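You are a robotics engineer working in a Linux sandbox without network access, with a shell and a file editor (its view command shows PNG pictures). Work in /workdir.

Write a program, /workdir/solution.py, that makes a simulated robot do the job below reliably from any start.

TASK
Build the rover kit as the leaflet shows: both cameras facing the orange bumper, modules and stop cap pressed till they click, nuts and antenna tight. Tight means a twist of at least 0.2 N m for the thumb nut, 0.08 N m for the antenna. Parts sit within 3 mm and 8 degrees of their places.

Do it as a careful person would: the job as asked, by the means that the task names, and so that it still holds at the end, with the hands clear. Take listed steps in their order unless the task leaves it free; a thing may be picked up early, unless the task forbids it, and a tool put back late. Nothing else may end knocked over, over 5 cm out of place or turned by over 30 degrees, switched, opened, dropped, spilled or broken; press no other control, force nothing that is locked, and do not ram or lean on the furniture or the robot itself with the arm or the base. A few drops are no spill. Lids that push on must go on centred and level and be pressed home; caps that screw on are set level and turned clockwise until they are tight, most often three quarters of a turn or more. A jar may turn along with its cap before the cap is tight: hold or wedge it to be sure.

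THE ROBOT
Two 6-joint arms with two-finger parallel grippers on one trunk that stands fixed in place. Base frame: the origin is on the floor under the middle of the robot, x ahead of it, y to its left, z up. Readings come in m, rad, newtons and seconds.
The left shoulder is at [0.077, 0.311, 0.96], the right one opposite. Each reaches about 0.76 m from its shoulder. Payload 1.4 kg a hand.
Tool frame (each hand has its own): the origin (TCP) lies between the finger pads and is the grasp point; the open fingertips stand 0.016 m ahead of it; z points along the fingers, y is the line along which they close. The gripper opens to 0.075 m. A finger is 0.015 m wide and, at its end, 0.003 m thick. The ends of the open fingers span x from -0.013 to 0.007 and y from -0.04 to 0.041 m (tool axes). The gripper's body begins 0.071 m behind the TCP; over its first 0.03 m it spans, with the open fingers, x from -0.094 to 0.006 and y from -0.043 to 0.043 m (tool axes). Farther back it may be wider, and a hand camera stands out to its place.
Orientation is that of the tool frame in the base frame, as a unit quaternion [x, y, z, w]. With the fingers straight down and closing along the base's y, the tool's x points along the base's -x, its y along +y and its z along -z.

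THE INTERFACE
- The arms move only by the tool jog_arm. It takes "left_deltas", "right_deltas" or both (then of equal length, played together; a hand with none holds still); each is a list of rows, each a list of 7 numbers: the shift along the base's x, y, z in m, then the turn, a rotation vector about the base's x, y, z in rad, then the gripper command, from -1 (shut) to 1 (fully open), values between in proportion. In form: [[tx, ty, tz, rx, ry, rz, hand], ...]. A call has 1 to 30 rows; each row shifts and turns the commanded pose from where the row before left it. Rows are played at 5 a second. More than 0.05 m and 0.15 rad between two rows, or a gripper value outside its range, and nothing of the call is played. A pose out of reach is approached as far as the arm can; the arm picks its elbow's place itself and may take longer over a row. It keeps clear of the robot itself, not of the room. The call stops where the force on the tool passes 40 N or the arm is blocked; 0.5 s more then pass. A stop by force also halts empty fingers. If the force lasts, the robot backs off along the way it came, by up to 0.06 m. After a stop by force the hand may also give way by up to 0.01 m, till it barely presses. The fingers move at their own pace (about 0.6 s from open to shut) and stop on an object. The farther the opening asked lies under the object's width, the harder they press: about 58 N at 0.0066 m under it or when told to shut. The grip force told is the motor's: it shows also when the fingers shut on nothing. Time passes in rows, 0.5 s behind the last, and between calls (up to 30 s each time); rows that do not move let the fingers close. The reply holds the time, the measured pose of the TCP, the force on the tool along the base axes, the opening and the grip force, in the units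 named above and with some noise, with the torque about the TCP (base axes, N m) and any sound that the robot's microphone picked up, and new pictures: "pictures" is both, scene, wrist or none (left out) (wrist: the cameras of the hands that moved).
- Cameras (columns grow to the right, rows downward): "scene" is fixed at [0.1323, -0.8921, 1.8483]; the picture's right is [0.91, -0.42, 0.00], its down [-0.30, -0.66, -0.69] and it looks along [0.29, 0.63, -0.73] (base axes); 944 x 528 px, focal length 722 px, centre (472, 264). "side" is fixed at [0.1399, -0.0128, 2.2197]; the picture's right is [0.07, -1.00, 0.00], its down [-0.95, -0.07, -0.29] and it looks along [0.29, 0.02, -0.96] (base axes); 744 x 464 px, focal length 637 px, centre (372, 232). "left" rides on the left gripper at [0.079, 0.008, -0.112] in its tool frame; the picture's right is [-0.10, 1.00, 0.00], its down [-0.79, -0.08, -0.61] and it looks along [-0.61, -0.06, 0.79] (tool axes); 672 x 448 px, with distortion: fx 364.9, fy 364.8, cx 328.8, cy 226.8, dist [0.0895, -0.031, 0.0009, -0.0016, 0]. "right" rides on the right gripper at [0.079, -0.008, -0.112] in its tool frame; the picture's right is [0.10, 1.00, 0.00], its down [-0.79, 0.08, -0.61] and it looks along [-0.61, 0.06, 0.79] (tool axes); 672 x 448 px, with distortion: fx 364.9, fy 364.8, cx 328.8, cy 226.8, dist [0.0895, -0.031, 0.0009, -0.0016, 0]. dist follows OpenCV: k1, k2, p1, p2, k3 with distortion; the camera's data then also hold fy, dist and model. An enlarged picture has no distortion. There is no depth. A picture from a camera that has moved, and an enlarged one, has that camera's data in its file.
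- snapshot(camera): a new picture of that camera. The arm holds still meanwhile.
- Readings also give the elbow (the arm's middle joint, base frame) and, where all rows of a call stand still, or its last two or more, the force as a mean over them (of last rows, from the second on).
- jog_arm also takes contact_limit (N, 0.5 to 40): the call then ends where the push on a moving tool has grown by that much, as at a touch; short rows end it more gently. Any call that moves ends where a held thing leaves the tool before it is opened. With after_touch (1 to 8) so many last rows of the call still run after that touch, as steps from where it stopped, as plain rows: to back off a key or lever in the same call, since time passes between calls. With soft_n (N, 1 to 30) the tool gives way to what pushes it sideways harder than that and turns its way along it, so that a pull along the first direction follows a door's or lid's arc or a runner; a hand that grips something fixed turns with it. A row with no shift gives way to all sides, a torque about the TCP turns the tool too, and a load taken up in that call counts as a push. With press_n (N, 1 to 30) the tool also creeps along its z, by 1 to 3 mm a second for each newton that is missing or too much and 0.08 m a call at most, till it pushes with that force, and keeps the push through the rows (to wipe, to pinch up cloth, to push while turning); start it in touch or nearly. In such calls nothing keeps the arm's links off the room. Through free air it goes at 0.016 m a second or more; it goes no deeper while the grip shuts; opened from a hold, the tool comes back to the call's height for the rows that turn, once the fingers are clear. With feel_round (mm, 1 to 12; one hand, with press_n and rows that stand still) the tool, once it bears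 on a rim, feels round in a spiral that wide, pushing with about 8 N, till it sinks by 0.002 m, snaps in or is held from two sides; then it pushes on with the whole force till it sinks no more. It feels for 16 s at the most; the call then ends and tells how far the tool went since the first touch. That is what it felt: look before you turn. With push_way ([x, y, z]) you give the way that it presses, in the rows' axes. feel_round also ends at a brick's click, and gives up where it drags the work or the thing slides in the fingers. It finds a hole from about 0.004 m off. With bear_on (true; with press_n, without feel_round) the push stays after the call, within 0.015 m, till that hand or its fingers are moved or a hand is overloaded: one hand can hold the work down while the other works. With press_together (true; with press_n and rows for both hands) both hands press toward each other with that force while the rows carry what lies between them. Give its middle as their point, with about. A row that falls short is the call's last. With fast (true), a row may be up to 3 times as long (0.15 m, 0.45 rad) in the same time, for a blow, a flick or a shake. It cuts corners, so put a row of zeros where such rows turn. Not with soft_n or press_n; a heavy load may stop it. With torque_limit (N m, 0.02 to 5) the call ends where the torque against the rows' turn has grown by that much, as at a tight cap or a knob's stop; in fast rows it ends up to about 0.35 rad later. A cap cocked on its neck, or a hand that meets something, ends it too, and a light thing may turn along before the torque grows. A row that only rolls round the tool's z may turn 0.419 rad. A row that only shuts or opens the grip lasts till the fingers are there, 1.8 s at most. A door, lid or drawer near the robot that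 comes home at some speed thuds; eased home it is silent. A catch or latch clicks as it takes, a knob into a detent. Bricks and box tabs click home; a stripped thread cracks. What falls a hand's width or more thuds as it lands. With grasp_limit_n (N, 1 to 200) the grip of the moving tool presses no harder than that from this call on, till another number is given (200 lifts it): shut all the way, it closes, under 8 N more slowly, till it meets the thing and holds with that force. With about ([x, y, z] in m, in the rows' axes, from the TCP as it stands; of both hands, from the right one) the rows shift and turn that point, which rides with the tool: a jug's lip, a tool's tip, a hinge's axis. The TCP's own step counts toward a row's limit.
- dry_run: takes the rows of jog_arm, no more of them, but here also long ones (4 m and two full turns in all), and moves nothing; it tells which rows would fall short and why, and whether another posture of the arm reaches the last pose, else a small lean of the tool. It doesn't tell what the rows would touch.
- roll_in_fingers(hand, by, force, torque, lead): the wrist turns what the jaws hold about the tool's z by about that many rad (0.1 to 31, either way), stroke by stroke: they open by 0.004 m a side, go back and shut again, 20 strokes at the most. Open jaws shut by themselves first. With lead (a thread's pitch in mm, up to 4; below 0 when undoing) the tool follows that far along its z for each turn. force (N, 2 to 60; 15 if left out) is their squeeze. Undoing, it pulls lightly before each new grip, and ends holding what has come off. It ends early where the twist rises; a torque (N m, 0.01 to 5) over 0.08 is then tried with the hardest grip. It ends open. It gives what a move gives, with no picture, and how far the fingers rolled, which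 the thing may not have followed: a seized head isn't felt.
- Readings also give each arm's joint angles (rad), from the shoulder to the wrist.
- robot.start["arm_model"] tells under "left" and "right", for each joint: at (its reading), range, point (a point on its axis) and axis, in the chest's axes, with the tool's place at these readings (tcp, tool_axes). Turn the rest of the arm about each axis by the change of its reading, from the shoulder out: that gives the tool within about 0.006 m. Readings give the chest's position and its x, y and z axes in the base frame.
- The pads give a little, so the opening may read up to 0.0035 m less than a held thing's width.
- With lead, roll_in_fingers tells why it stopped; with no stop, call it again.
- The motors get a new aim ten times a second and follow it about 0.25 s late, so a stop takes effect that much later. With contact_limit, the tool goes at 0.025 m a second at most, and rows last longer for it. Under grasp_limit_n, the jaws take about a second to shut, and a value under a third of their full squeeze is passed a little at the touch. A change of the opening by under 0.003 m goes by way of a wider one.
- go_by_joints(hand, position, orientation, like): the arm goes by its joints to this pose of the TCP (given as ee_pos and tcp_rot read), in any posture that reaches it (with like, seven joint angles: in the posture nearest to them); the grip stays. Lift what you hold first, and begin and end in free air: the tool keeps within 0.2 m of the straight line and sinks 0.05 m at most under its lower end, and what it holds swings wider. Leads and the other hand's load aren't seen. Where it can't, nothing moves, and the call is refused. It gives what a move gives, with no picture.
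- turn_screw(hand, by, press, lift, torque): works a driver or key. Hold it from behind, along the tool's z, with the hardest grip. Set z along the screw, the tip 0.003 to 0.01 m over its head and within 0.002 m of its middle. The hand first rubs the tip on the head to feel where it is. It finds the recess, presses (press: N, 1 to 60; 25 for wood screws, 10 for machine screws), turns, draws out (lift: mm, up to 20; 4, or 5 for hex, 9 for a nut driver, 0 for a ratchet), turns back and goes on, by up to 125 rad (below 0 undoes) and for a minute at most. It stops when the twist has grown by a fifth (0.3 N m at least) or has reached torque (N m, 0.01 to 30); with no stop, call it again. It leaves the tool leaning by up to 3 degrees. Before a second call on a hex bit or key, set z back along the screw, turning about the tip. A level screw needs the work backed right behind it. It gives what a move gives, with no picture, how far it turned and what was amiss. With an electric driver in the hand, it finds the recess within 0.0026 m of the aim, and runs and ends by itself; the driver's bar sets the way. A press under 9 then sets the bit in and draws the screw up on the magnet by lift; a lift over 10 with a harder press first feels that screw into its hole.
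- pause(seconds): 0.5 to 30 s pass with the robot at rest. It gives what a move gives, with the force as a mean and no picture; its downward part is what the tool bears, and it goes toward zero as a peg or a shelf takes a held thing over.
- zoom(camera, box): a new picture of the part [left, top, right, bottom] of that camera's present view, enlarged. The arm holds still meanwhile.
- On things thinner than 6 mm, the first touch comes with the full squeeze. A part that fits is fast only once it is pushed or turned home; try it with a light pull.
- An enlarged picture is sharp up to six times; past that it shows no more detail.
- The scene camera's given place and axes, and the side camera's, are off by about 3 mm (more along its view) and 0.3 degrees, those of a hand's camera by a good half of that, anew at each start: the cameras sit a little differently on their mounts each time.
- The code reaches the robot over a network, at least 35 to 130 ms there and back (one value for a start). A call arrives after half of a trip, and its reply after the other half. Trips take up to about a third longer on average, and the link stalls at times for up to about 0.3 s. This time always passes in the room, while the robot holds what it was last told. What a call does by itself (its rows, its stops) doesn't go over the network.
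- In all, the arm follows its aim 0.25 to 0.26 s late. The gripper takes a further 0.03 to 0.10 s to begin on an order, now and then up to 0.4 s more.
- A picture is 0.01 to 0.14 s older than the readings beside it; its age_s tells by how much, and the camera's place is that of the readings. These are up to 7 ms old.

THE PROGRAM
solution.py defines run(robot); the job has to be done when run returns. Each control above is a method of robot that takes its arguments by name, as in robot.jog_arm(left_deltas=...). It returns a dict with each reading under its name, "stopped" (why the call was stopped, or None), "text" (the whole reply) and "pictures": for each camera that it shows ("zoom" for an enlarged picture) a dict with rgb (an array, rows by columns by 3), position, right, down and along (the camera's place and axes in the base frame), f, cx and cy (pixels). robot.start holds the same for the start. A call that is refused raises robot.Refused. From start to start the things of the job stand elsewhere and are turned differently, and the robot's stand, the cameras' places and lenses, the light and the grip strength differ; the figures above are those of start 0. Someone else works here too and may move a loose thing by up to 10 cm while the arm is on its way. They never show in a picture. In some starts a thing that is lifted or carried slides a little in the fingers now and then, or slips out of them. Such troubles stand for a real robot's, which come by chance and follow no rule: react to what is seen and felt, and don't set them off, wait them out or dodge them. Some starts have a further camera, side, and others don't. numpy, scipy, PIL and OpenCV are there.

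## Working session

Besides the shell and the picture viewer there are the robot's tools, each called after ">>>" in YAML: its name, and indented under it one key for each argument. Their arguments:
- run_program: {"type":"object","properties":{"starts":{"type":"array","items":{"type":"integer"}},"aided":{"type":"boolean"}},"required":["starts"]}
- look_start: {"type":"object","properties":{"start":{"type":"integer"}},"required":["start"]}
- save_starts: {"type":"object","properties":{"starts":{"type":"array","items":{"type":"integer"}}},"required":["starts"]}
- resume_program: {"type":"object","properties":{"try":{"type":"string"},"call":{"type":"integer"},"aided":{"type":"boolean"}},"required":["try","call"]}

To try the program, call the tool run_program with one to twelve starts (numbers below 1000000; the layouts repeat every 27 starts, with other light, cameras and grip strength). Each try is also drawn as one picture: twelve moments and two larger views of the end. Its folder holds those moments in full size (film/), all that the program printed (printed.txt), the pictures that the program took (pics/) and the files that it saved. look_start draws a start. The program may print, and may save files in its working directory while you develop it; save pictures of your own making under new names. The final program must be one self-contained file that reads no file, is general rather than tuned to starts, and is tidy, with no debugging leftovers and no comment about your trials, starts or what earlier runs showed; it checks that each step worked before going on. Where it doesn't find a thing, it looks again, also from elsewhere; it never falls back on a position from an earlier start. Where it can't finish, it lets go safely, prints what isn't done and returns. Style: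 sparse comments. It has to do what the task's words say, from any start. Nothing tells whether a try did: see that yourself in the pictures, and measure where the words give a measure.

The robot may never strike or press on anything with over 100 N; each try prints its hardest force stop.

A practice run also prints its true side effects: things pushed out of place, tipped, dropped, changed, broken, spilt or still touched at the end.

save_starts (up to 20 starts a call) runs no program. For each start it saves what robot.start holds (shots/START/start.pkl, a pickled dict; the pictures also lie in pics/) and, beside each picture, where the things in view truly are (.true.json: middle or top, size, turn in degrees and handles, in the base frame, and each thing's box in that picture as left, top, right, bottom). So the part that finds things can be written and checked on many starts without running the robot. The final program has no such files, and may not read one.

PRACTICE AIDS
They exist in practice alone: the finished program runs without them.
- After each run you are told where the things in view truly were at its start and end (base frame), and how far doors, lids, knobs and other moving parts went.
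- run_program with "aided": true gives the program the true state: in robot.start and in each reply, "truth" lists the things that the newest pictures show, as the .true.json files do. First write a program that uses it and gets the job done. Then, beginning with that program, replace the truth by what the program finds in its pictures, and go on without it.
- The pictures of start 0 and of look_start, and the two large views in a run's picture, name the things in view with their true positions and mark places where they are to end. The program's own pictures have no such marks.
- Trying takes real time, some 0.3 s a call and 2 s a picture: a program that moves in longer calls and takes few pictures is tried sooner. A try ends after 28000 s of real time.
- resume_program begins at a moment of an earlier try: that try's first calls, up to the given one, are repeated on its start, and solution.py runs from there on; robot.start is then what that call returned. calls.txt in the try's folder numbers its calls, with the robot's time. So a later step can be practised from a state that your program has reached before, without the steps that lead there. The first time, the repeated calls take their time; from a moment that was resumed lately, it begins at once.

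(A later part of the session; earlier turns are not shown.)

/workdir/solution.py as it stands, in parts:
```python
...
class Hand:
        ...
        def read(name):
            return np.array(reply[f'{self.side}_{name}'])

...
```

```bash
cd /workdir && cat src/h_work.py
```

```text
# ---------------------------------------------------------------- picking up and setting on

SLIDERS = ('computer', 'battery', 'driver')
# At flatter tilts the fingertips slide over a part and do not take it along.
CLINGING = (28, 36, 42)


def down(force):
    return np.array([0, 0, -force, 0, 0, 0])


class Worker(Finder):
    def pick(self, hand, part, G, width):
        hold = inv(G) @ part.T

        def goal(z):
            return shifted(part.T @ inv(hold), z * UP)

        self.approach(hand, goal(0.03), opening(width), [goal(0)])
        if self.sight([hand], part, 2.0) < SEEN:
            raise Lost(part)
        self.move(hand, goal(0.015), 0.008)
        self.settle(hand, goal(0.015), 1.5 * MM, 2)
        self.move(hand, goal(0), 0.006)
        self.settle(hand, goal(0), 1.5 * MM, 2)
        self.grip(hand, 0)
        if not max(-0.005, -0.7 * width) < hand.width - width < 0.003:
            self.grip(hand, opening(width))
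            self.move(hand, goal(0.035), 0.01)
            raise Lost(part, 'was missed by the fingers')
        self.home = part.parent, part.local
        self.belief.attach(part, hand.tool)
        hand.held, hand.span = part, hand.width
        self.belief.loosen(part, np.array([0.7 * MM, MM, 0.7 * MM, DEG, DEG, DEG]), axes=hand.T)
        self.move(hand, shifted(hand.T, 0.028 * UP), 0.008)

    def relax(self, hand):
        self.follow(hand, [hand.T] * 2, down(0))

    def release(self, hand, host):
        part, hand.held = hand.held, None
        self.belief.attach(part, host)
        self.follow(hand, [hand.T] * 2, down(0.4))
        widths = [min(OPEN, hand.width + k * MM) for k in ((9, 13, 18, 25, 32) if hand.width > 0.005 else (5,))]
        self.grip(hand, max(widths, key=lambda w: min(self.room(hand, shifted(hand.T, z * UP), w, most=0.008) for z in (0, 0.015, 0.03))))

    def rise(self, hand, height=0.025):
        """Lifts the hand, and tilts it up where the arm would not reach otherwise."""
        T = shifted(hand.T, height * UP)
        ways = [swung(T, apply(T, TIP), a * DEG * turn(heading_of(T) * UP)[:, 1]) for a in (0, -3, 3, -6, 6, -10)]
        goal = max(ways, key=lambda T: min(0.28, hand.joints(T)[1]))
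        self.move(hand, goal, 0.008)
        self.settle(hand, goal, 4 * MM, 2)

    def jostle(self):
        self.belief.loosen(self.named('base'), spread(0.4, 0, 0, 0.25))
        if self.holder(self.named('mast')):
            self.belief.loosen(self.named('rack'), spread(1, 0, 0, 0.5))

    def off(self, part, seat):
        """How far a part's foot lies from a seat, in base axes."""
        return gap(seat.T, part.T)

    def over(self, part, seat, height):
        """The tool pose that holds a part over its seat, a little flatter if the arm would be too straight."""
        T, hand = shifted(seat.T, height * UP), self.holder(part)
        G = T @ inv(part.local)
        ways = [swung(G, T[:3, 3], -a * DEG * turn(heading_of(G) * UP)[:, 1]) for a in range(4)]
        return max(ways, key=lambda G: min(-57 * DEG, hand.joints(G)[0][2]))

    def astray(self, part, seat):
        d = self.off(part, seat)
        return np.linalg.norm(d[:2]) + abs(d[5]) * part.model.radius * 0.6 * (part.name not in ROUND) + 0.015 * np.linalg.norm(d[3:5])

    def carry(self, hand, part, seat, entry):
        """Takes the held part to just over its seat, with the other hand looking on."""
        G = self.stance(hand, part, part.local, seat.T, entry + 0.008, hand.width + 3 * MM, -9)[1]
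        if part.name in ROUND:
            seat.put(pose(seat.T[:3, 3], turn(UP * wrap(yaw_of(G @ part.local) - yaw_of(seat.T))) @ seat.T[:3, :3]))
        high = next((z for z in (0.02, 0.015) if hand.joints(shifted(G, (entry + z) * UP))[1] > 0.07), 0.01)
        poses = [shifted(G, z * UP) for z in (0, entry / 2, entry + high, entry)]
        other = self.other(hand)
        V = self.vantage(other, part, poses)

        def look_on():
            if np.abs(gap(other.T, V)).max() > 0.005 and self.apart(other, V) > 0.03:
                with suppress(NoWay):
                    self.travel(other, V)

        look_on()
        self.approach(hand, poses[2], later=poses)
        look_on()

    def align(self, hand, part, seat, height):
        """Brings the held part over its seat by sight, coming down to this height."""
        for look in range(4):
            before = self.off(part, seat)
            if not self.watch(self.hands, part, 0.2 if look else 1.0):
                raise Failed(f'the {part.name} is not to be made out in the fingers')
            if look and np.linalg.norm((self.off(part, seat) - before)[:2]) < 1.5 * MM:
                break
            self.move(hand, self.over(part, seat, height + 0.003), 0.005)
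        for _ in range(2):
            if self.astray(part, seat) < MM:
                break
            self.move(hand, self.over(part, seat, height), 0.005)

    def wiggle(self, hand, goal, radius, force):
        """Comes down to a pose, pushes lightly and circles there."""
        way = steps(hand.T, goal, 0.002) + [goal]
        circle = [s * np.array([np.cos(a), np.sin(a), 0]) for s, a in zip(np.linspace(0.5, 1.1, 10), np.arange(10))] + [np.zeros(3)]
        pushes = [down(0)] * len(way) + [np.r_[0.2 * radius * c, 0, 0, 0] + down(force * min(1, (i + 1) / 4)) for i, c in enumerate(circle)]
        self.follow(hand, way + [shifted(goal, radius * MM * c) for c in circle], np.array(pushes))
        self.jostle()

    def enter(self, hand, part, seat, entry):
        """Gets the held part started on its seat."""
        for attempt in range(3):
            self.align(hand, part, seat, entry + 0.003)
            for radius in (1.3, 2.0, 3.0):
                self.wiggle(hand, self.over(part, seat, entry - MM), radius, 1.0 + radius / 3)
                if radius > 1.5 or self.off(part, seat)[2] > entry - 0.0045 or self.loose_deck(part):
                    self.watch(self.hands, part, 0.5)
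                if self.off(part, seat)[2] < entry - 0.003:
                    return
            self.relax(hand)
            self.move(hand, self.over(part, seat, entry + 0.012), 0.005)
        raise Failed(f'the {part.name} does not go on')

    def lower(self, hand, part, seat):
        """Takes the held part down the posts in stages, and eases it where it binds."""
        for _ in range(12):
            height = self.off(part, seat)[2] - 0.02
            if height < 0.004:
                break
            goal = self.over(part, seat, height)
            self.follow(hand, steps(hand.T, goal, 0.007) + [goal], down(0))
            if self.off(part, seat)[2] > height + 0.007:
                self.relax(hand)
                self.watch(self.hands, part, 1.0)
                self.wiggle(hand, self.over(part, seat, self.off(part, seat)[2] - 0.003), 2.0, 1.5)

    def press(self, hand, part, seat):
        """Pushes the held part home, harder if it should click and has not."""
        goal = self.over(part, seat, 0)
        path = steps(hand.T, goal, 0.007)
        self.follow(hand, path + [goal] * 2, np.array([down(0)] * len(path) + [down(1), down(2)]))
        for force in (3.5, 6):
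            if part.name in CLICKS and not self.clicked and (force < 4 or part.name != 'stereo camera'):
                self.follow(hand, [goal] * 3, down(force))
        self.jostle()

    def set_down(self, hand, part, spot):
        self.carry(hand, part, spot, 0.003)
        self.watch(self.hands, part, 1.0)
        self.move(hand, self.over(part, spot, 0.004), 0.006)
        self.follow(hand, [self.over(part, spot, 0)] * 3, np.array([down(0), down(0.5), down(1)]))
        self.release(hand, spot.parent)
        self.rise(hand)
        self.belief.loosen(part, spread(1, 2, 2, 0))
        self.belief.know(part, flat(*part.local[:2, 3], spot.local[2, 3], yaw_of(part.local)), spread(50, 0.1, 0.1, 50))

    def spots(self, part):
        """Free places where a part could be set down, the nearest first."""
        deck, spots = self.named('top deck'), []
        if deck.parent and part.model.radius < 0.025:
            spots += [Frame(flat(x * MM, y * MM, 5 * MM), deck) for x, y in ((-38, -12), (-42, -55), (36, -5), (0, -72))]
        turns = [0] if part.name in ROUND else [0, 18, -18, 35, -35] + [70, -70, 105, -105] * (part is self.fallen)
        bench = [flat(x, self.middle + y, BENCH, yaw_of(part.T) + a * DEG)
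                 for x in np.arange(0.45, 0.63, 0.04) for y in np.arange(-0.445, 0.4, 0.05) for a in turns]
        spots += [Frame(T) for T in sorted(bench, key=lambda T: np.linalg.norm(gap(part.T, T) * (1, 1, 0, 0, 0, 0.08)))]
        others = [b for b in self.parts if b is not part]
        return [s for s in spots if clearance([Body('', part.model, shifted(s.T, 0.012 * UP))], others, 0.01) > 0.008]

    def detour(self, part, goal, rise, least, lead_in):
        """A free place from which a part is easier to take to its goal, and the way there that lead_in gives."""
        best = least + 0.15, None, None
        for spot in self.spots(part)[:130]:
            onward = self.ease_from(part, spot.T, goal, rise, best[0])
            if onward > best[0] + 0.05:
                ease, *way = lead_in(spot)
                if ease > least + 0.1 and ease + 0.3 > best[0] + 0.05:
                    best = min(onward, ease + 0.3), spot, way
            if best[0] > 0.7:
                break
        return best[1:]

    def relay(self, part, goal, rise, least):
        """Sets a part down where a hand can take it on to its goal."""
        if self.plan(part, part.T, 0.02)[0] < least + 0.1:
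            return False
        spot, way = self.detour(part, goal, rise, least, lambda spot: self.plan(part, spot.T, 0.02))
        if spot:
            self.pick(way[0], part, *way[1:])
            self.set_down(way[0], part, spot)
        return bool(spot)

    def landing(self, hand, part, G, width, quarter, enough):
        """The easiest tool pose for letting go of a part, so that it falls the rest of a turn, and the pose in which it lands."""
        best, hold, R = (enough, None, None), inv(G) @ part.T, turn(quarter) @ G[:3, :3]
        R = turn(-np.arctan2(*(R[1::-1, 2] - R[1::-1, 0])) * UP) @ R
        corners, middle = apply(hold, part.model.corners), apply(hold, part.model.middle)
        others, leans = [b for b in self.parts if b is not part], []
        for short in np.radians([0, 8, -8, 16, -16, 23, -23, 30, -30, 37, 44]):
            A = turn((0, short, 0)) @ R
            foot = corners[np.argmin(corners @ A[2])]
            drop = max(MM, 0.004 + A[2] @ foot - (gripper_model(round(width, 3)).corners @ A[2]).min())
            if drop < 0.008 and (not short or np.sign(short) * A[0] @ (foot - middle) > 2.2 * MM):
                leans.append((short, foot, drop))
        for spot in self.clearings(hand, part) if leans else ():
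            for swing in np.radians([0, 25, -25, 50, -50, 180]):
                Z = turn((self.bearing(hand, spot) + swing) * UP)
                landed = pose(spot - Z @ R @ middle + ((middle - corners) @ R[2]).max() * UP, Z @ R)
                for short, foot, drop in leans:
                    H, cost = shifted(swung(landed, apply(landed, foot), short * Z[:, 1]), drop * UP), 0.3 * abs(short) + 0.02
                    ease = self.ease(hand, H, width, part, best[0] + cost) - cost if best[0] + cost < 1 else 0
                    if (ease > best[0] and hand.joints(shifted(H, 0.03 * UP))[1] > 0.1
                            and clearance([Body('', part.model, landed @ hold)], others) > 0.012):
                        best = ease + 0.02, H, shifted(landed @ hold, 0.5 * MM * UP)
        return best

    def clearings(self, hand, part):
        """Some open points on the bench near a hand's shoulder."""
        others, disc = [b for b in self.parts if b is not part], self.models['lidar']
        grid = [flat(x + part.model.radius, self.middle + y, BENCH) for x in np.arange(0.43, 0.62, 0.04) for y in np.arange(-0.445, 0.42, 0.04)]
        grid.sort(key=lambda T: np.linalg.norm(T[:2, 3] - hand.origin[:2, 3]))
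        return list(islice((T[:3, 3] for T in grid if clearance([Body('', disc, T)], others, 0.003) > 0.002), 8))

    def tumble(self, part):
        """Turns a toppled part a quarter toward upright, or else sets it down where that is easier."""
        best, angle = (0.05, None), lean_of(part.T) if lean_of(part.T) < 145 * DEG else np.pi / 2
        for G, width, axes in grasps(part):
            quarters = [v for v in angle * np.array(axes) if lean_of(turn(v) @ part.T[:3, :3]) < lean_of(part.T) - 0.7]
            for hand in self.hands:
                here = min(self.ease(hand, shifted(G, z * UP), opening(width), part, 0.15) for z in (0, 0.03))
                for quarter, worth in [(v, 1 if hand is self.nearest(part) else 0.6) for v in quarters] + [(np.zeros(3), 0.25)]:
                    enough = max(0.15, best[0] / worth + 0.03)
                    if here > enough:
                        there, *way = self.landing(hand, part, G, min(OPEN, width + 0.024), quarter, enough)
                        best = (worth * min(here, there), hand, G, width, *way) if there > enough else best
        if best[1] is None:
            raise Lost(part, 'has toppled where it cannot be gripped')
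        _, hand, G, width, H, landed = best
        self.pick(hand, part, G, width)
        self.approach(hand, shifted(H, 0.03 * UP), later=[H])
        self.move(hand, H, 0.006)
        self.settle(hand, H, 2 * MM, 2)
        hand.held = None
        self.belief.attach(part, None)
        self.grip(hand, min(OPEN, width + 0.024))
        back = unit((H[:3, 0] - H[:3, 2]) * (1, 1, 0)) * abs(H[2, 1])
        self.move(hand, shifted(hand.T, 0.035 * back + 0.004 * UP), 0.006)
        self.rise(hand, 0.04)
        part.local = landed

    def nearest(self, part):
        return self.left if part.T[1, 3] > self.middle - 0.04 else self.right

    def drag(self, part, goal, rise, least):
        """Slides a flat part over the bench under two fingertips, to where it can be picked up."""
        hand = self.nearest(part)
        top = apply(part.T, part.model.corners[:, 2].max() * UP)
        width = 0.85 * np.ptp(part.model.solids[-1].corners[:, 1])
        others = [b for b in self.parts if b is not part]

        def slide(spot):
            return [part.T] + steps(part.T, spot.T, 0.012, 0.08)

        def lead_in(spot):
            if spot.parent or clearance([Body('', part.model, T) for T in slide(spot)[2:]], others, 0.01) < 0.006:
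                return 0, None
            return self.touch(hand, [(top, slide(spot))], part, width, tilts=CLINGING)

        spot, way = self.detour(part, goal, rise, least, lead_in)
        if not spot:
            return False
        path = way[0]
        hold = inv(part.T) @ path[0]
        self.approach(hand, shifted(path[0], 0.025 * UP), width, path[::4])
        if self.sight([hand], part, 2.0) < SEEN:
            raise Lost(part)
        path = [T @ hold for T in slide(spot)]
        self.move(hand, shifted(path[0], 0.003 * UP), 0.008)
        self.follow(hand, [path[0]] * 3, np.array([down(1), down(3), down(4)]))
        hold = inv(hand.T) @ part.T
        self.follow(hand, path, np.r_[2.5 * unit(path[-1][:3, 3] - path[0][:3, 3]), 0, 0, 0] + down(4))
        self.relax(hand)
        T = hand.T @ hold
        part.local = flat(*T[:2, 3], BENCH, yaw_of(T))
        self.rise(hand, 0.04)
        if self.sight([hand], part, 5.0) < DIM:
            raise Lost(part)
        return True

    def rake(self, part):
        """Draws a part that lies beyond the fingers' reach nearer with the foot of the mast."""
        hand, mast = self.nearest(part), self.named('mast')
        grips = [(hold_for(point, h * DEG, tilt * DEG), w * MM) for tilt in (32, 40, 46, 52) for point, w, h in GRIPS['mast'][3:]]
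        grips = [(hold, w) for hold, w in grips if self.stance(hand, mast, hold, mast.T, 0.04, opening(w))[0] > 0.55]
        if part.parent or mast.parent is not self.named('rack') or not grips or np.linalg.norm(gap(hand.origin, part.T)[:2]) < 0.62:
            return False
        (hold, width), others = grips[0], [b for b in self.parts if b is not part]

        def stroke(heading, length):
            """Pairs of the tool's pose and the part's."""
            ahead, R = turn(heading * UP)[:, 0], aim(heading, 77 * DEG)
            corners = apply(part.T, part.model.corners) - part.T[:3, 3]
            foot = part.T[:3, 3] + ((corners @ ahead).max() + 0.022) * ahead + (corners[:, 2].max() - 0.007) * UP
            return [(pose(foot - R @ hold[:3, 3] - s * ahead, R), shifted(part.T, min(0, 0.01 - s) * ahead))
                    for s in np.arange(0, length, 0.005)]

        def clear(way):
            return all(self.ease(hand, G, width, part) > 0.3 and clearance([Body('', part.model, T)], others, 0.01) > 0.003
                       for G, T in stroke(*way)[::2])

        way = next(filter(clear, [(self.bearing(hand, part.T[:3, 3]) + a * DEG, length)
                                  for length in (0.088, 0.063, 0.038) for a in (0, 12, -12, 24, -24)]), None)
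        if way is None:
            return False
        self.pick(hand, mast, mast.T @ inv(hold), width)
        above = shifted(stroke(*way)[0][0], 0.03 * UP)
        self.approach(hand, above)
        self.settle(hand, above, 2 * MM, 2)
        path, places = zip(*stroke(*way))
        self.move(hand, path[0], 0.006)
        self.settle(hand, path[0], 2 * MM, 2)
        self.follow(hand, path, down(0.3))
        part.local = places[-1]
        self.rise(hand, 0.04)
        self.stow(mast)
        if not self.spot(part, [(None, part.local)], hand):
            raise Lost(part)
        return True

    def stow(self, mast):
        self.mount(mast, Frame(flat(dict(RACK)['mast'] * MM, 0, 8 * MM), self.named('rack')), 14.5 * MM)

    def right_up(self, part):
        for _ in range(6):
            if not self.inspect(part, [part.T] + laid(part, part.T, postures(part.name))):
                self.find(part, part.T[:3, 3] * (1, 1, 0) + BENCH * UP)
            elif lean_of(part.T) < 60 * DEG:
                return
            else:
                self.tumble(part)
        raise Lost(part, 'does not come upright')

    def fetch(self, part, goal, rise):
        """Picks a part up with the hand that can take it to its goal; gives that hand."""
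        if self.holder(self.named('mast')):
            self.stow(self.named('mast'))
        if part.name == 'stereo camera' and part is not self.fallen:
            self.inspect(part, [part.T, part.T @ flat(0, 0, 0, np.pi)])
        for moves in range(7):
            if part is self.fallen and part.parent is not self.named('rack') and postures(part.name):
                self.right_up(part)
            ease, hand, G, width = self.plan(part, goal, rise)
            slide = part.name in SLIDERS and lean_of(part.T) < 4 * DEG and ease < (0.45 if moves else 0.3)
            carry = ease < (0.3 if moves else 0.55)
            if moves == 6 or not (slide and self.drag(part, goal, rise, ease) or carry and self.relay(part, goal, rise, ease)
                                  or not hand and self.rake(part)):
                break
        if hand is None:
            raise Lost(part, 'is out of reach')
        self.pick(hand, part, G, width)
        return hand

    def lean_on(self, hand, G, force):
        self.move(hand, shifted(G, 0.003 * UP), 0.008)
        self.follow(hand, [G] * 4, np.outer((0, 0.3, 0.7, 1), down(force)))

    def steady(self, hand, deck, others=()):
        """The easiest way to set the fingertips on the rear of the plywood deck."""
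        points = (-40.5, 44, 16.7), (40.5, 44, 16.7), (-58, 45, 4.7), (58, 45, 4.7)
        return self.touch(hand, [(apply(deck.T, np.array(p) * MM), [deck.T]) for p in points], deck, 0.008, others)

    def level(self, deck):
        """Presses the rear of the plywood deck down if it has tipped."""
        for force in (5, 7, 9):
            if lean_of(deck.local) < 1.5 * DEG:
                break
            ease, path, hand = max(((*self.steady(h, deck), h) for h in self.hands), key=lambda s: s[0])
            if path is None:
                raise Failed('the rear of the plywood deck is out of reach')
            self.approach(hand, shifted(path[0], 0.022 * UP), 0.008, path)
            self.lean_on(hand, path[0], force)
            self.relax(hand)
            self.rise(hand, 0.035)
            self.jostle()
            self.sight([hand], deck, 0.2)

    def tap(self, part):
        """Presses on a part with the fingertips till it clicks; the other hand keeps a loose deck from tipping."""
        top = apply(part.T, part.model.corners[:, 2].max() * UP)
        hand = max(self.hands, key=lambda h: self.touch(h, [(top, [part.T])], part, 0.008)[0] + 0.3 * (np.linalg.norm(h.T[:3, 3] - top) < 0.08))
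        path = self.touch(hand, [(top, [part.T])], part, 0.008)[1]
        if path is None:
            raise Failed(f'the top of the {part.name} is out of reach')
        G, other, deck, hold = path[0], self.other(hand), self.loose_deck(part), None
        self.approach(hand, shifted(G, 0.022 * UP), 0.008, [G])
        with suppress(NoWay):
            path = deck and self.steady(other, deck, hand.shape() + hand.shape(G) + hand.shape(shifted(G, 0.03 * UP)))[1]
            if path:
                self.travel(other, shifted(path[0], 0.022 * UP), 0.008)
                self.lean_on(other, path[0], 6)
                hold = other
        self.lean_on(hand, G, 2)
        for force in (4, 6, 8, 9, 10, 12, 15):
            if self.clicked or deck and force > 8 or not self.follow(hand, [G] * 3, down(force)):
                break
        for h in [hand, hold] if hold else [hand]:
            self.relax(h)
            self.rise(h)
        self.jostle()
        self.sight([hand], part, 0.5, 1, 0.5)

    def screw(self, part, seat):
        """Runs a nut or the antenna down stroke by stroke, with a grip that slips, and then tightens it."""
        squeeze, torque = THREADS[part.name]
        width = GRIPS[part.name][0][1] * MM
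        wide = opening(width)

        def height():
            return self.off(part, seat)[2]

        def axis():
            return shifted(seat.T, max(0, height()) * UP)

        def stroke():
            return [axis() @ G for G in arc]

        def swing(to):
            poses = stroke()
            at = int(np.argmin([np.linalg.norm(gap(hand.T, G)[3:]) for G in poses]))
            way = poses[at:to + 1] if at < to else poses[to:at + 1][::-1]
            if self.play({hand: [wide] + hand.orders(steps(hand.T, poses[at], 0.006)[:-1] + way)}):
                hand.learn()

        def look():
            self.jostle()
            for up in (0.6, 2):
                if self.sight([hand], part, 0.05, up, 0.05) > DIM + 0.05:
                    return
            self.rise(hand)
            raise Lost(part)

        self.belief.know(part, pose(seat.local[:3, 3] + height() * UP, turn(yaw_of(part.local) * UP)), spread(0.25, 50, 0.4, 50))
        hand, arc = max(((h, self.arc(h, part, axis())) for h in self.hands), key=lambda a: len(a[1]) + 2 * self.near(a[0], part))
        if len(arc) < 3:
            raise Failed(f'there is no room to turn the {part.name}')
        lookout = int(np.argmax([self.visible(part, seat.T, (G @ hand.mount)[:3, 3]) - 0.012 * i - 0.05 * (i > 0) for i, G in enumerate(arc)]))
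        arc = [inv(axis()) @ G for G in arc]
        if not self.near(hand, part) or min(self.apart(hand, G) for G in stroke()) < 0.04:
            if self.near(hand, part):
                self.rise(hand)
            self.approach(hand, shifted(stroke()[len(arc) // 2], 0.025 * UP), wide, stroke())
            look()
            self.move(hand, stroke()[len(arc) // 2], 0.008)
        stalled, stops = False, 0
        for count in range(150):
            looking = count % max(2, 20 // len(arc)) == 0 or stalled
            if looking:
                swing(lookout)
                look()
            if lookout or not looking:
                swing(0)
            poses = stroke()
            self.settle(hand, poses[0], 2 * MM, 3)
            if stalled or height() < 0.2 * MM:
                self.grip(hand, 0, 2.5 * squeeze)
                start, firm = hand.T, abs(hand.width - width) < 0.004
                slow = [G for A, B in zip(poses, poses[1:8]) for G in steps(A, B, 0.01, 0.036)]
                stalled = not self.follow(hand, slow, down(0), torque_limit=torque) and 'torque' in self.stop
                tight = stalled and firm and height() < SEATED[part.name] and (not stops or abs(gap(start, hand.T)[5]) < 22 * DEG)
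                stops = stops + 1 if tight else 0
                if stops == 2:
                    break
            else:
                stalled = not self.play({hand: [0.0] + hand.orders(poses[1:], down(0.5))}, grasp_limit_n=squeeze, torque_limit=0.4 * torque)
        self.grip(hand, wide)
        self.rise(hand)
        if stops < 2:
            raise Failed(f'the {part.name} does not get tight')

    def near(self, hand, part):
        return np.linalg.norm(hand.T[:3, 3] - part.T[:3, 3]) < 0.04

    def seat(self, name, index):
        host, places, entry = SEATS[name]
        return Frame(pose(np.array(places[index]) * MM), self.named(host)), entry * MM

    def started(self, part, seat, entry):
        d = self.off(part, seat)
        return np.linalg.norm(d[:2]) < 0.004 and d[2] < entry - 0.002

    def mount(self, part, seat, entry):
        if 'spacer' in part.name:
            # It slides down the last bit by itself, which leaves more room for the hand.
            seat, entry = Frame(shifted(seat.local, 0.012 * UP), seat.parent), entry - 0.012
        hand = self.holder(part) or self.fetch(part, seat.T, entry + 0.008)
        self.clicked = False
        if not self.started(part, seat, entry):
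            self.carry(hand, part, seat, entry)
            self.enter(hand, part, seat, entry)
        if part.name not in THREADS:
            self.lower(hand, part, seat)
            self.press(hand, part, seat)
        self.release(hand, seat.parent)
        if 'spacer' in part.name:
            part.put(shifted(part.T, -(self.off(part, seat)[2] + 0.012) * UP))
        if part.name not in THREADS:
            self.rise(hand)
        if self.sight(self.hands, part, 1, 1.5, 1) < DIM:
            self.rise(hand)
            raise Lost(part)

    def fasten(self, part, seat):
        deck = part is not self.loose_deck(part) and self.loose_deck(part)
        if part.name in THREADS:
            self.screw(part, seat)
        elif part.name in CLICKS and not self.clicked:
            if deck:
                self.level(deck)
            self.tap(part)
        if deck:
            self.level(deck)
```

```bash
cd /workdir && cat src/i_job.py src/f_grips.py
```

```text
# ---------------------------------------------------------------- the job

class Builder(Worker):
    def post_grips(self, hand, base, post, poses, low):
        """Ways to hold a post while the base goes through these poses: (ease, tool poses), best first."""
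        found, home = [], base.local
        for z in (low, low + 15, low + 30):
            points = [apply(T, np.array([*post, z]) * MM) for T in poses]
            for tilt in np.radians([52, 58, 64, 46, 40]):
                for swing in np.radians([-10, 5, 20, 35, 48, -22]) * -hand.sign:
                    path = [pose(p, aim(self.bearing(hand, p) + swing, tilt)) for p in points]
                    ease = 1.0
                    for k in (0, -1, len(poses) // 2):
                        base.local = poses[k]
                        ease = min(ease, self.ease(hand, path[k], 0.024, None, 0.2)) if ease > 0.2 else ease
                    found.append((ease - (z - low) / 300, path))
        base.local = home
        return sorted(found, key=lambda f: -f[0])[:8]

    def shift_base(self, goal, low):
        """Slides and turns the base on the bench, with a hand on each side post."""
        base = self.named('base')
        poses = [base.T] + steps(base.T, goal, 0.005, 0.05)
        pairs = [(min(a, b, min(clearance(self.left.shape(A[k], 0.024), self.right.shape(B[k], 0.024), 0.03) for k in (0, -1)) / 0.03), A, B)
                 for a, A in self.post_grips(self.left, base, POSTS[0], poses, low)[:4]
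                 for b, B in self.post_grips(self.right, base, POSTS[1], poses, low)[:4]]
        ease, *paths = max(pairs, key=lambda p: p[0])
        if ease < 0.2:
            raise Failed('the base is out of reach')
        paths = dict(zip(self.hands, paths))
        holds = {hand: inv(base.T) @ path[0] for hand, path in paths.items()}

        def behind(T):
            return shifted(T, -0.03 * T[:3, 2])

        for hand in self.hands:
            go = self.approach if hand is self.left else self.travel
            go(hand, behind(base.T @ holds[hand]), 0.024)
            if self.track([hand.side], base, apply(base.T, (0, 0, 0.08)), 0.3, spread(0.5, 0, 0, 0.3)) < DIM:
                raise Lost(base)
            self.move(hand, base.T @ holds[hand], 0.008)
        for hand in self.hands:
            hand.grip = 0
        self.play({hand: [hand.order] for hand in self.hands}, grasp_limit_n=20)
        marks = [apply(inv(base.T), hand.T[:3, 3]) for hand in self.hands]
        pushes = {hand: np.array([np.r_[3 * unit(B[:3, 3] - A[:3, 3]), 0, 0, 0] for A, B in zip(path, path[1:])]) for hand, path in paths.items()}
        self.play({hand: hand.orders(path[1:], pushes[hand] * np.minimum(1, np.arange(1, len(path))[:, None] / 3), False) for hand, path in paths.items()})
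        for _ in range(4):
            if max(np.linalg.norm(gap(hand.T, path[-1])[:2]) for hand, path in paths.items()) < 0.004:
                break
            self.play({hand: [displaced(hand.order, s * gap(hand.T, path[-1])) for s in (0.45, 0.9)] for hand, path in paths.items()})
        self.play({hand: hand.orders([hand.T] * 3) for hand in self.hands})
        was, now = marks[1] - marks[0], self.right.T[:3, 3] - self.left.T[:3, 3]
        T = flat(0, 0, BENCH, np.arctan2(now[1], now[0]) - np.arctan2(was[1], was[0]))
        base.local = shifted(T, ((self.left.T[:3, 3] + self.right.T[:3, 3]) / 2 - apply(T, np.mean(marks, 0))) * (1, 1, 0))
        for hand in self.hands:
            hand.grip = 0.024
        self.play({hand: [hand.order] for hand in self.hands}, grasp_limit_n=200)
        self.play({hand: hand.orders(steps(hand.T, behind(hand.T), 0.008)) for hand in self.hands})
        if self.track(('left', 'right'), base, apply(base.T, (0, 0, 0.08)), 0.3, spread(2, 0, 0, 1.5)) < DIM:
            raise Lost(base)

    def place_base(self, yaw, low):
        """Brings the base as near to the robot as the rack allows, turned so that the next parts can be reached."""
        base = self.named('base')
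        others = [b for b in self.parts if base not in b.chain()]
        goals = [flat(x, y, BENCH, yaw * DEG) for x in np.arange(0.56, 0.7, 0.003) for y in np.arange(-0.1, 0.16, 0.01)]
        goals.sort(key=lambda T: T[0, 3] + np.interp(abs(T[1, 3] - 0.04), (0, 0.01, 0.14), (0, 0.002, 0.14)))
        for _ in range(5):
            goal = next((T for T in goals if clearance([Body('', base.model, T)], others, 0.012) > 0.011), flat(*base.T[:3, 3], yaw * DEG))
            d = gap(base.T, goal)
            if np.linalg.norm(d[:2]) < 0.008 and abs(d[5]) < 5 * DEG:
                break
            try:
                self.shift_base(between(base.T, goal, 1 / np.ceil(abs(d[5]) + 0.001)), low)
            except Lost:
                self.recover(base, [])

    def install(self, name, index=0):
        """Sets the next part of this kind on its seat and makes it fast."""
        seat, entry = self.seat(name, index)
        base = self.named('base')
        part = next(b for b in self.parts if b.name == name and base not in b.chain())
        self.home, self.clicked, lost = (part.parent, part.local), False, False
        for attempt in range(7):
            try:
                if lost:
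                    self.recover(part, [(seat.parent, shifted(seat.local, 0.002 * UP)), self.home])
                    lost = False
                elif attempt:
                    self.review()
                fast = name in CLICKS or name in THREADS
                if self.holder(part) or not (self.started(part, seat, entry) if fast else self.seated(part, seat)):
                    self.mount(part, seat, entry)
                if self.started(part, seat, entry):
                    self.fasten(part, seat)
                if self.seated(part, seat) and (self.clicked or name not in CLICKS):
                    return
            except Failed as trouble:
                print(trouble)
                lost = lost or isinstance(trouble, Lost)
        raise Failed(f'the {name} could not be fitted')

    def seated(self, part, seat):
        d = self.off(part, seat)
        square = lean_of(part.T) < 5 * DEG and (part.name in ROUND or abs(d[5]) < 6 * DEG)
        return square and np.linalg.norm(d[:2]) < 0.003 and d[2] < SEATED.get(part.name, 2.5 * MM)

    def steps(self):
        def fit_on(name, index=0):
            return name, lambda: self.install(name, index)

        yield 'look round', self.survey
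        yield 'base', lambda: self.place_base(-115, 75)
        yield from (fit_on('driver'), fit_on('battery'))
        yield from (fit_on('short spacer', i) for i in (2, 1, 0))
        yield from (fit_on('plywood deck'), fit_on('stereo camera'))
        yield 'turn of the base', lambda: self.place_base(-28, 110)
        yield fit_on('computer')
        yield from (fit_on('long spacer', i) for i in (2, 1, 0))
        yield fit_on('top deck')
        yield from (fit_on('nut', i) for i in (2, 1, 0))
        yield from (fit_on(name) for name in ('stop cap', 'lidar', 'antenna', 'mast'))

    def put_away(self, hand):
        """Sets down what a hand still holds."""
        part = hand.held
        for spot in [Frame(self.home[1], self.home[0])] + self.spots(part):
            if hand.held and self.stance(hand, part, part.local, spot.T, 0.02, hand.width + 3 * MM, 0.2)[1] is not None:
                with suppress(Failed):
                    self.set_down(hand, part, spot)
        if hand.held:
            path = steps(hand.T, shifted(hand.T, (BENCH - part.T[2, 3]) * UP), 0.003)
            self.follow(hand, [hand.T, *takewhile(lambda T: self.room(hand, T) > 0, path)], down(0))
            self.release(hand, None)
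            self.rise(hand)

    def finish(self):
        for hand in self.hands:
            with suppress(Failed, self.robot.Refused):
                if hand.held:
                    self.put_away(hand)
                elif hand.grip == 0:
                    self.grip(hand, opening(hand.width))
            with suppress(Failed, self.robot.Refused):
                self.approach(hand, self.rest(hand))


def run(robot):
    builder = Builder(robot)
    todo = list(builder.steps())
    try:
        while todo:
            todo[0][1]()
            todo.pop(0)
    except (Failed, robot.Refused) as trouble:
        print(f'Stopped: {trouble}. Not done: {", ".join(name for name, _ in todo)}.')
    builder.finish()
    if not todo:
        print('The rover is built.')
# ---------------------------------------------------------------- grips and seats

TIP = np.array([7, 0, 16]) * MM
TILTS = np.radians([44, 48, 40, 52, 36, 55, 32, 58, 28, 62, 24, 66, 16, 8])

# where the fingertips go on each part (x, y, z in mm), its width there, and the tool's heading on it
GRIPS = {
    'battery': [((0, y, z), 70, 90) for y, z in ((0, 13), (0, 18), (7, 18))],
    'driver': [((0, 0, 3), 50, 90)],
    'short spacer': [((0, 0, 18), 18, 90)],
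    'long spacer': [((0, 0, 26), 18, 90)],
    'plywood deck': [((x, 4, 8), 3, 90) for x in (-40.5, 40.5)],
    'stereo camera': [((x, 0, z), 24, h) for x, z in ((0, 6), (-15, 6), (15, 6), (-30, 11), (30, 11)) for h in (0, 180)],
    'computer': [((x, 0, 14.5), 50, h) for x in (0, -15, 15) for h in (0, 180)],
    'top deck': [((0, -40, 7), 28, h) for h in (90, 70, 110, 50, 130)],
    'nut': [((0, 0, 3.5), 26, 90)],
    'lidar': [((0, 0, 5), 54, 90), ((0, 0, 11), 54, 90), ((0, 0, 24), 51, 90)],
    'stop cap': [((0, 0, 8), 30, 90)],
    'mast': [((0, 0, 48), 14, h) for h in (90, 0, 180)] + [((0, 0, 85), w, h) for w, h in ((40, 90), (22, 0), (22, 180))],
    'antenna': [((0, 0, 21), 16, 90)],
}

# the part that carries it, its places there (mm), and how far above them it begins to go on
SEATS = {
    'driver': ('base', [(0, 30, 50)], 6.5),
    'battery': ('base', [(0, -35, 50)], 8.5),
    'short spacer': ('base', [(x, y, 50) for x, y in POSTS], 110),
    'plywood deck': ('base', [(0, 0, 86)], 74),
    'stereo camera': ('plywood deck', [(0, -63.8, 5)], 7),
    'computer': ('plywood deck', [(0, 20, 5)], 12),
    'long spacer': ('base', [(x, y, 91) for x, y in POSTS], 69),
    'top deck': ('base', [(0, 0, 141)], 19),
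    'nut': ('base', [(x, y, 145.5) for x, y in POSTS], 14.5),
    'stop cap': ('top deck', [(0, 26, 6)], 6.3),
    'lidar': ('top deck', [(0, -40, 5)], 11),
    'antenna': ('top deck', [(46, 40, 8.8)], 7.2),
    'mast': ('top deck', [(-46, 40, 5)], 17.7),
}
CLICKS = ('driver', 'stereo camera', 'lidar', 'stop cap')
# the squeeze (N) with which it is run down, and the twist (N m) that makes it tight
THREADS = {'nut': (20, 0.42), 'antenna': (18, 0.15)}
SEATED = {'nut': 0.8 * MM, 'antenna': 0.6 * MM}


def hold_for(point, heading, tilt):
    """A part's pose in the tool's frame, with the fingertips just past a point of it."""
    R = aim(heading, tilt)
    return inv(pose((np.array(point) + 3 * np.array([np.cos(heading), np.sin(heading), 0])) * MM - R @ TIP, R))


def heading_of(T):
    return np.arctan2(-T[0, 1], T[1, 1])


def opening(width):
    return min(OPEN, width + (14 if width > 5 * MM else 10) * MM)


@lru_cache(None)
def holds(name, model, tilt):
    """The ways to hold a part at this tilt in which only the pads touch it, each with the width gripped."""
    ways = [(hold_for(point, heading * DEG, tilt), width * MM) for point, width, heading in GRIPS[name]]
    return [(hold, width) for hold, width in ways
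            if all(clearance([Body('gripper', gripper_model(round(w, 3), tips), inv(hold))], [Body(name, model)]) > MM
                   for w, tips in ((opening(width), True), (width + MM, False)))]


def grasps(part):
    """Tool poses that grip a toppled part, each with the width gripped and the axes that it can then be turned about."""
    T, middle = part.T, apply(part.T, part.model.middle)
    spins = part.name in ROUND and abs(T[2, 2]) > 0.7
    x, y = T[:2, 2 if part.name in ROUND else 0]
    for heading in np.arctan2(y, x) + np.radians(np.arange(0, 360, 20 if spins else 90)):
        F = flat(*middle, heading)
        long, wide, high = np.ptp(apply(inv(F) @ T, part.model.corners), axis=0)
        for tilt in np.radians([44, 58, 52, 30, 15, 0, -8, -16] * bool(wide < 0.07)):
            R = aim(heading, tilt)
            G = pose(middle + max(0, 0.0025 + 0.007 * (abs(R[2, 0]) - R[2, 2]) - high / 2) * UP - 0.01 * R[:, 2], R)
            yield G, wide, [F[:3, 1], -F[:3, 1]] if part.name in ROUND or wide > long else []
            if long > 0.06:
                # A part that is rolled onto one finger only drops off it if it is held by its end.
                yield shifted(G, (0.016 - long / 2) * F[:3, 0]), wide, [F[:3, 0], -F[:3, 0]]


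class Planner(Rig):
    def ease(self, hand, T, width, part, enough=0.0):
        """Up to 1: how much room the joints, the fingertips and the rest of the arm have there."""
        q, room = hand.joints(T)
        ease = min(1.0, room / 0.35, (q[2] / DEG + 67) / 18)
        others = self.obstacles(hand, [part])
        for tips, room in ((False, 9 * MM), (True, 2.4 * MM)):
            if ease > enough:
                ease = min(ease, clearance([Body('gripper', gripper_model(round(width, 3), tips), T)], others, room) / room)
        return ease

    def stance(self, hand, part, hold, T, rise, width, enough=0.0):
        """The easiest tool pose at which the held part stands at T, and can rise from there."""
        poses = [T @ inv(hold)]
        if part.name in ROUND:
            swing = self.bearing(hand, T[:3, 3]) - heading_of(poses[0])
            poses = [swung(poses[0], T[:3, 3], (swing + a * DEG) * T[:3, 2]) for a in (0, 12, -12, 24, -24, 36, -36, 50, -50, 65, -65)]
        best = enough, None
        for G in poses:
            if best[0] > 0.97:
                break
            ease = 1.0
            for z in (rise, 0, rise / 2):
                ease = min(ease, self.ease(hand, shifted(G, z * UP), width, part, best[0])) if ease > best[0] else ease
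            if ease > best[0] + 0.02 * (best[1] is not None):
                best = ease, G
        return best

    def plan(self, part, goal, rise, least=0.1):
        """The best way to carry a part there: ease, hand, the tool's pose at the part, and the width gripped."""
        best = least, None, None, None
        for tilt in np.r_[TILTS, np.radians([0, -8, -16] * bool(lean_of(part.T) > 4 * DEG))]:
            handy = 1 - 0.6 * abs(tilt - TILTS[0])
            for hand in self.hands:
                for hold, width in holds(part.name, part.model, tilt):
                    enough = (best[0] + 0.02) / handy
                    there, G = self.stance(hand, part, hold, goal, rise, min(opening(width), width + 3 * MM), enough)
                    if G is not None:
                        here, G = self.stance(hand, part, hold, part.T, 0.055, opening(width), enough)
                    if G is not None:
                        best = handy * min(here, there), hand, G, width
        return best

    def ease_from(self, part, T, goal, rise, least):
        home = part.local
        part.put(T)
        ease = self.plan(part, goal, rise, least)[0]
        part.local = home
        return ease

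    def touch(self, hand, paths, part, width, others=(), tilts=(28, 36, 44, 52, 58, 64)):
        """The easiest way to set the fingertips on a point that rides on a part through these poses."""
        best = 0.0, None
        for point, poses in paths:
            for tilt in np.radians(tilts):
                for swing in np.radians([0, -15, 15, -30, 30]):
                    R = aim(self.bearing(hand, point) + swing, tilt)
                    path = [T @ inv(poses[0]) @ pose(point - R @ TIP, R) for T in poses]
                    ease = min(0.75, clearance(hand.shape(path[0], 0.03), others, 0.03) / 0.03)
                    for T in path[::-max(1, len(path) // 3)] + path[:1]:
                        for z in (0.004, 0.03):
                            ease = min(ease, self.ease(hand, shifted(T, z * UP), width, part, best[0])) if ease > best[0] else ease
                    if ease > best[0] + 0.03:
                        best = ease, path
        return best

    def arc(self, hand, part, T):
        """Tool poses of the widest clockwise stroke round an upright part at T, if possible with the elbow well bent."""
        point, width = GRIPS[part.name][0][:2]
        best = []
        for least, elbow in ((0.55, -44), (0.4, -50), (0.3, -55)):
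            for tilt in np.radians([44, 50, 56, 60, 64, 68]):
                run = []
                for heading in self.bearing(hand, T[:3, 3]) + np.radians(np.arange(80, -81, -4)):
                    G = pose(T[:3, 3]) @ inv(hold_for(point, heading, tilt))
                    free = hand.joints(G)[0][2] > elbow * DEG and self.ease(hand, G, opening(width * MM), part, least) > least
                    run = run + [G] if free else []
                    best = max(best, run, key=len)
            if len(best) > 10:
                break
        return best[::2]

    def visible(self, part, T, eye, arms=()):
        """The share of a part at T that shows from a point."""
        marks = apply(T, part.model.points[::max(1, len(part.model.points) // 60)]) - eye
        depth = cast([b for b in self.parts if b is not part] + list(arms), eye, unit(marks))[0]
        return np.mean(depth > np.linalg.norm(marks, axis=1) - MM)

    def vantage(self, hand, part, poses):
        """A pose from which this hand sees a part well while the other takes it through these tool poses."""
        worker = self.other(hand)
        busy = [b for T in poses for b in worker.shape(T)]
        T = poses[-1] @ inv(worker.T) @ part.T if worker.held is part else part.T
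        point, screens = apply(T, (0, 0, 0.005)), worker.shape(poses[-1])[:4]
        across = unit(point - (poses[-1] @ worker.mount)[:3, 3])
        options = [hand.T] + [self.viewpoint(hand, point, distance, self.bearing(hand, point) - hand.sign * swing * DEG, rise * DEG)
                              for distance in (0.3, 0.38, 0.46) for swing in (-15, 0, 15, 30, 45, 60) for rise in (14, 25, 38)]
        scored = []
        for V in options:
            eye = V @ hand.mount
            sight = apply(inv(eye), point)
            if hand.joints(V)[1] > 0.15 and np.abs(sight[:2]).max() < 0.35 * sight[2]:
                seen = self.visible(part, T, eye[:3, 3], screens + hand.shape(V)[:1])
                angle = np.linalg.norm(np.cross(across, unit(point - eye[:3, 3])))
                scored.append((seen * angle / sight[2] ** 0.3 * (1.15 if V is options[0] else 1), V))
        for _, V in sorted(scored, key=lambda s: -s[0]):
            if self.room(hand, V) > 0.018 and clearance(hand.shape(V), busy, 0.05) > 0.04:
                return V
        return self.rest(hand, poses)

    def rest(self, hand, poses=()):
        """A pose to wait in while the other hand goes through these."""
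        T = pose(hand.origin[:3, 3] + (0.3, 0.06 * hand.sign, 0.0), aim(0.2 * hand.sign, 30 * DEG))
        busy = [b for G in poses for b in self.other(hand).shape(G)]
        return T if clearance(hand.shape(T), busy, 0.05) > 0.04 else self.aside(hand)

    def aside(self, hand):
        return pose(hand.origin[:3, 3] + (0.13, 0.2 * hand.sign, 0.02), aim(hand.sign, 5 * DEG))
```

```bash
cd /workdir && rm -rf dev/src_035 && cp -r src dev/src_035 && cat src/[a-y]_*.py > solution.py && python3 -m py_compile solution.py && (python3 -m pyflakes solution.py 2>/dev/null; true) && grep -nE "open\(|imwrite|pickle|truth|import " solution.py; wc -l solution.py; python3 - <<'E'
import ast,re
s=open('/workdir/solution.py').read(); t=ast.parse(s)
names=[n.name for n in ast.walk(t) if isinstance(n,(ast.FunctionDef,ast.ClassDef))]+[x.id for n in t.body if isinstance(n,ast.Assign) for g in n.targets for x in ast.walk(g) if isinstance(x,ast.Name)]
print([n for n in names if len(re.findall(r'\b%s\b'%n,s))<2])
E
```

```text
2:import re
3:from contextlib import suppress
4:from functools import cached_property, lru_cache
5:from itertools import islice, takewhile
7:import cv2
8:import numpy as np
9:from scipy.sparse.csgraph import dijkstra
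10:from scipy.spatial import ConvexHull
11:from scipy.spatial.distance import cdist
12:from scipy.spatial.transform import Rotation
2432 solution.py
['__len__']
```

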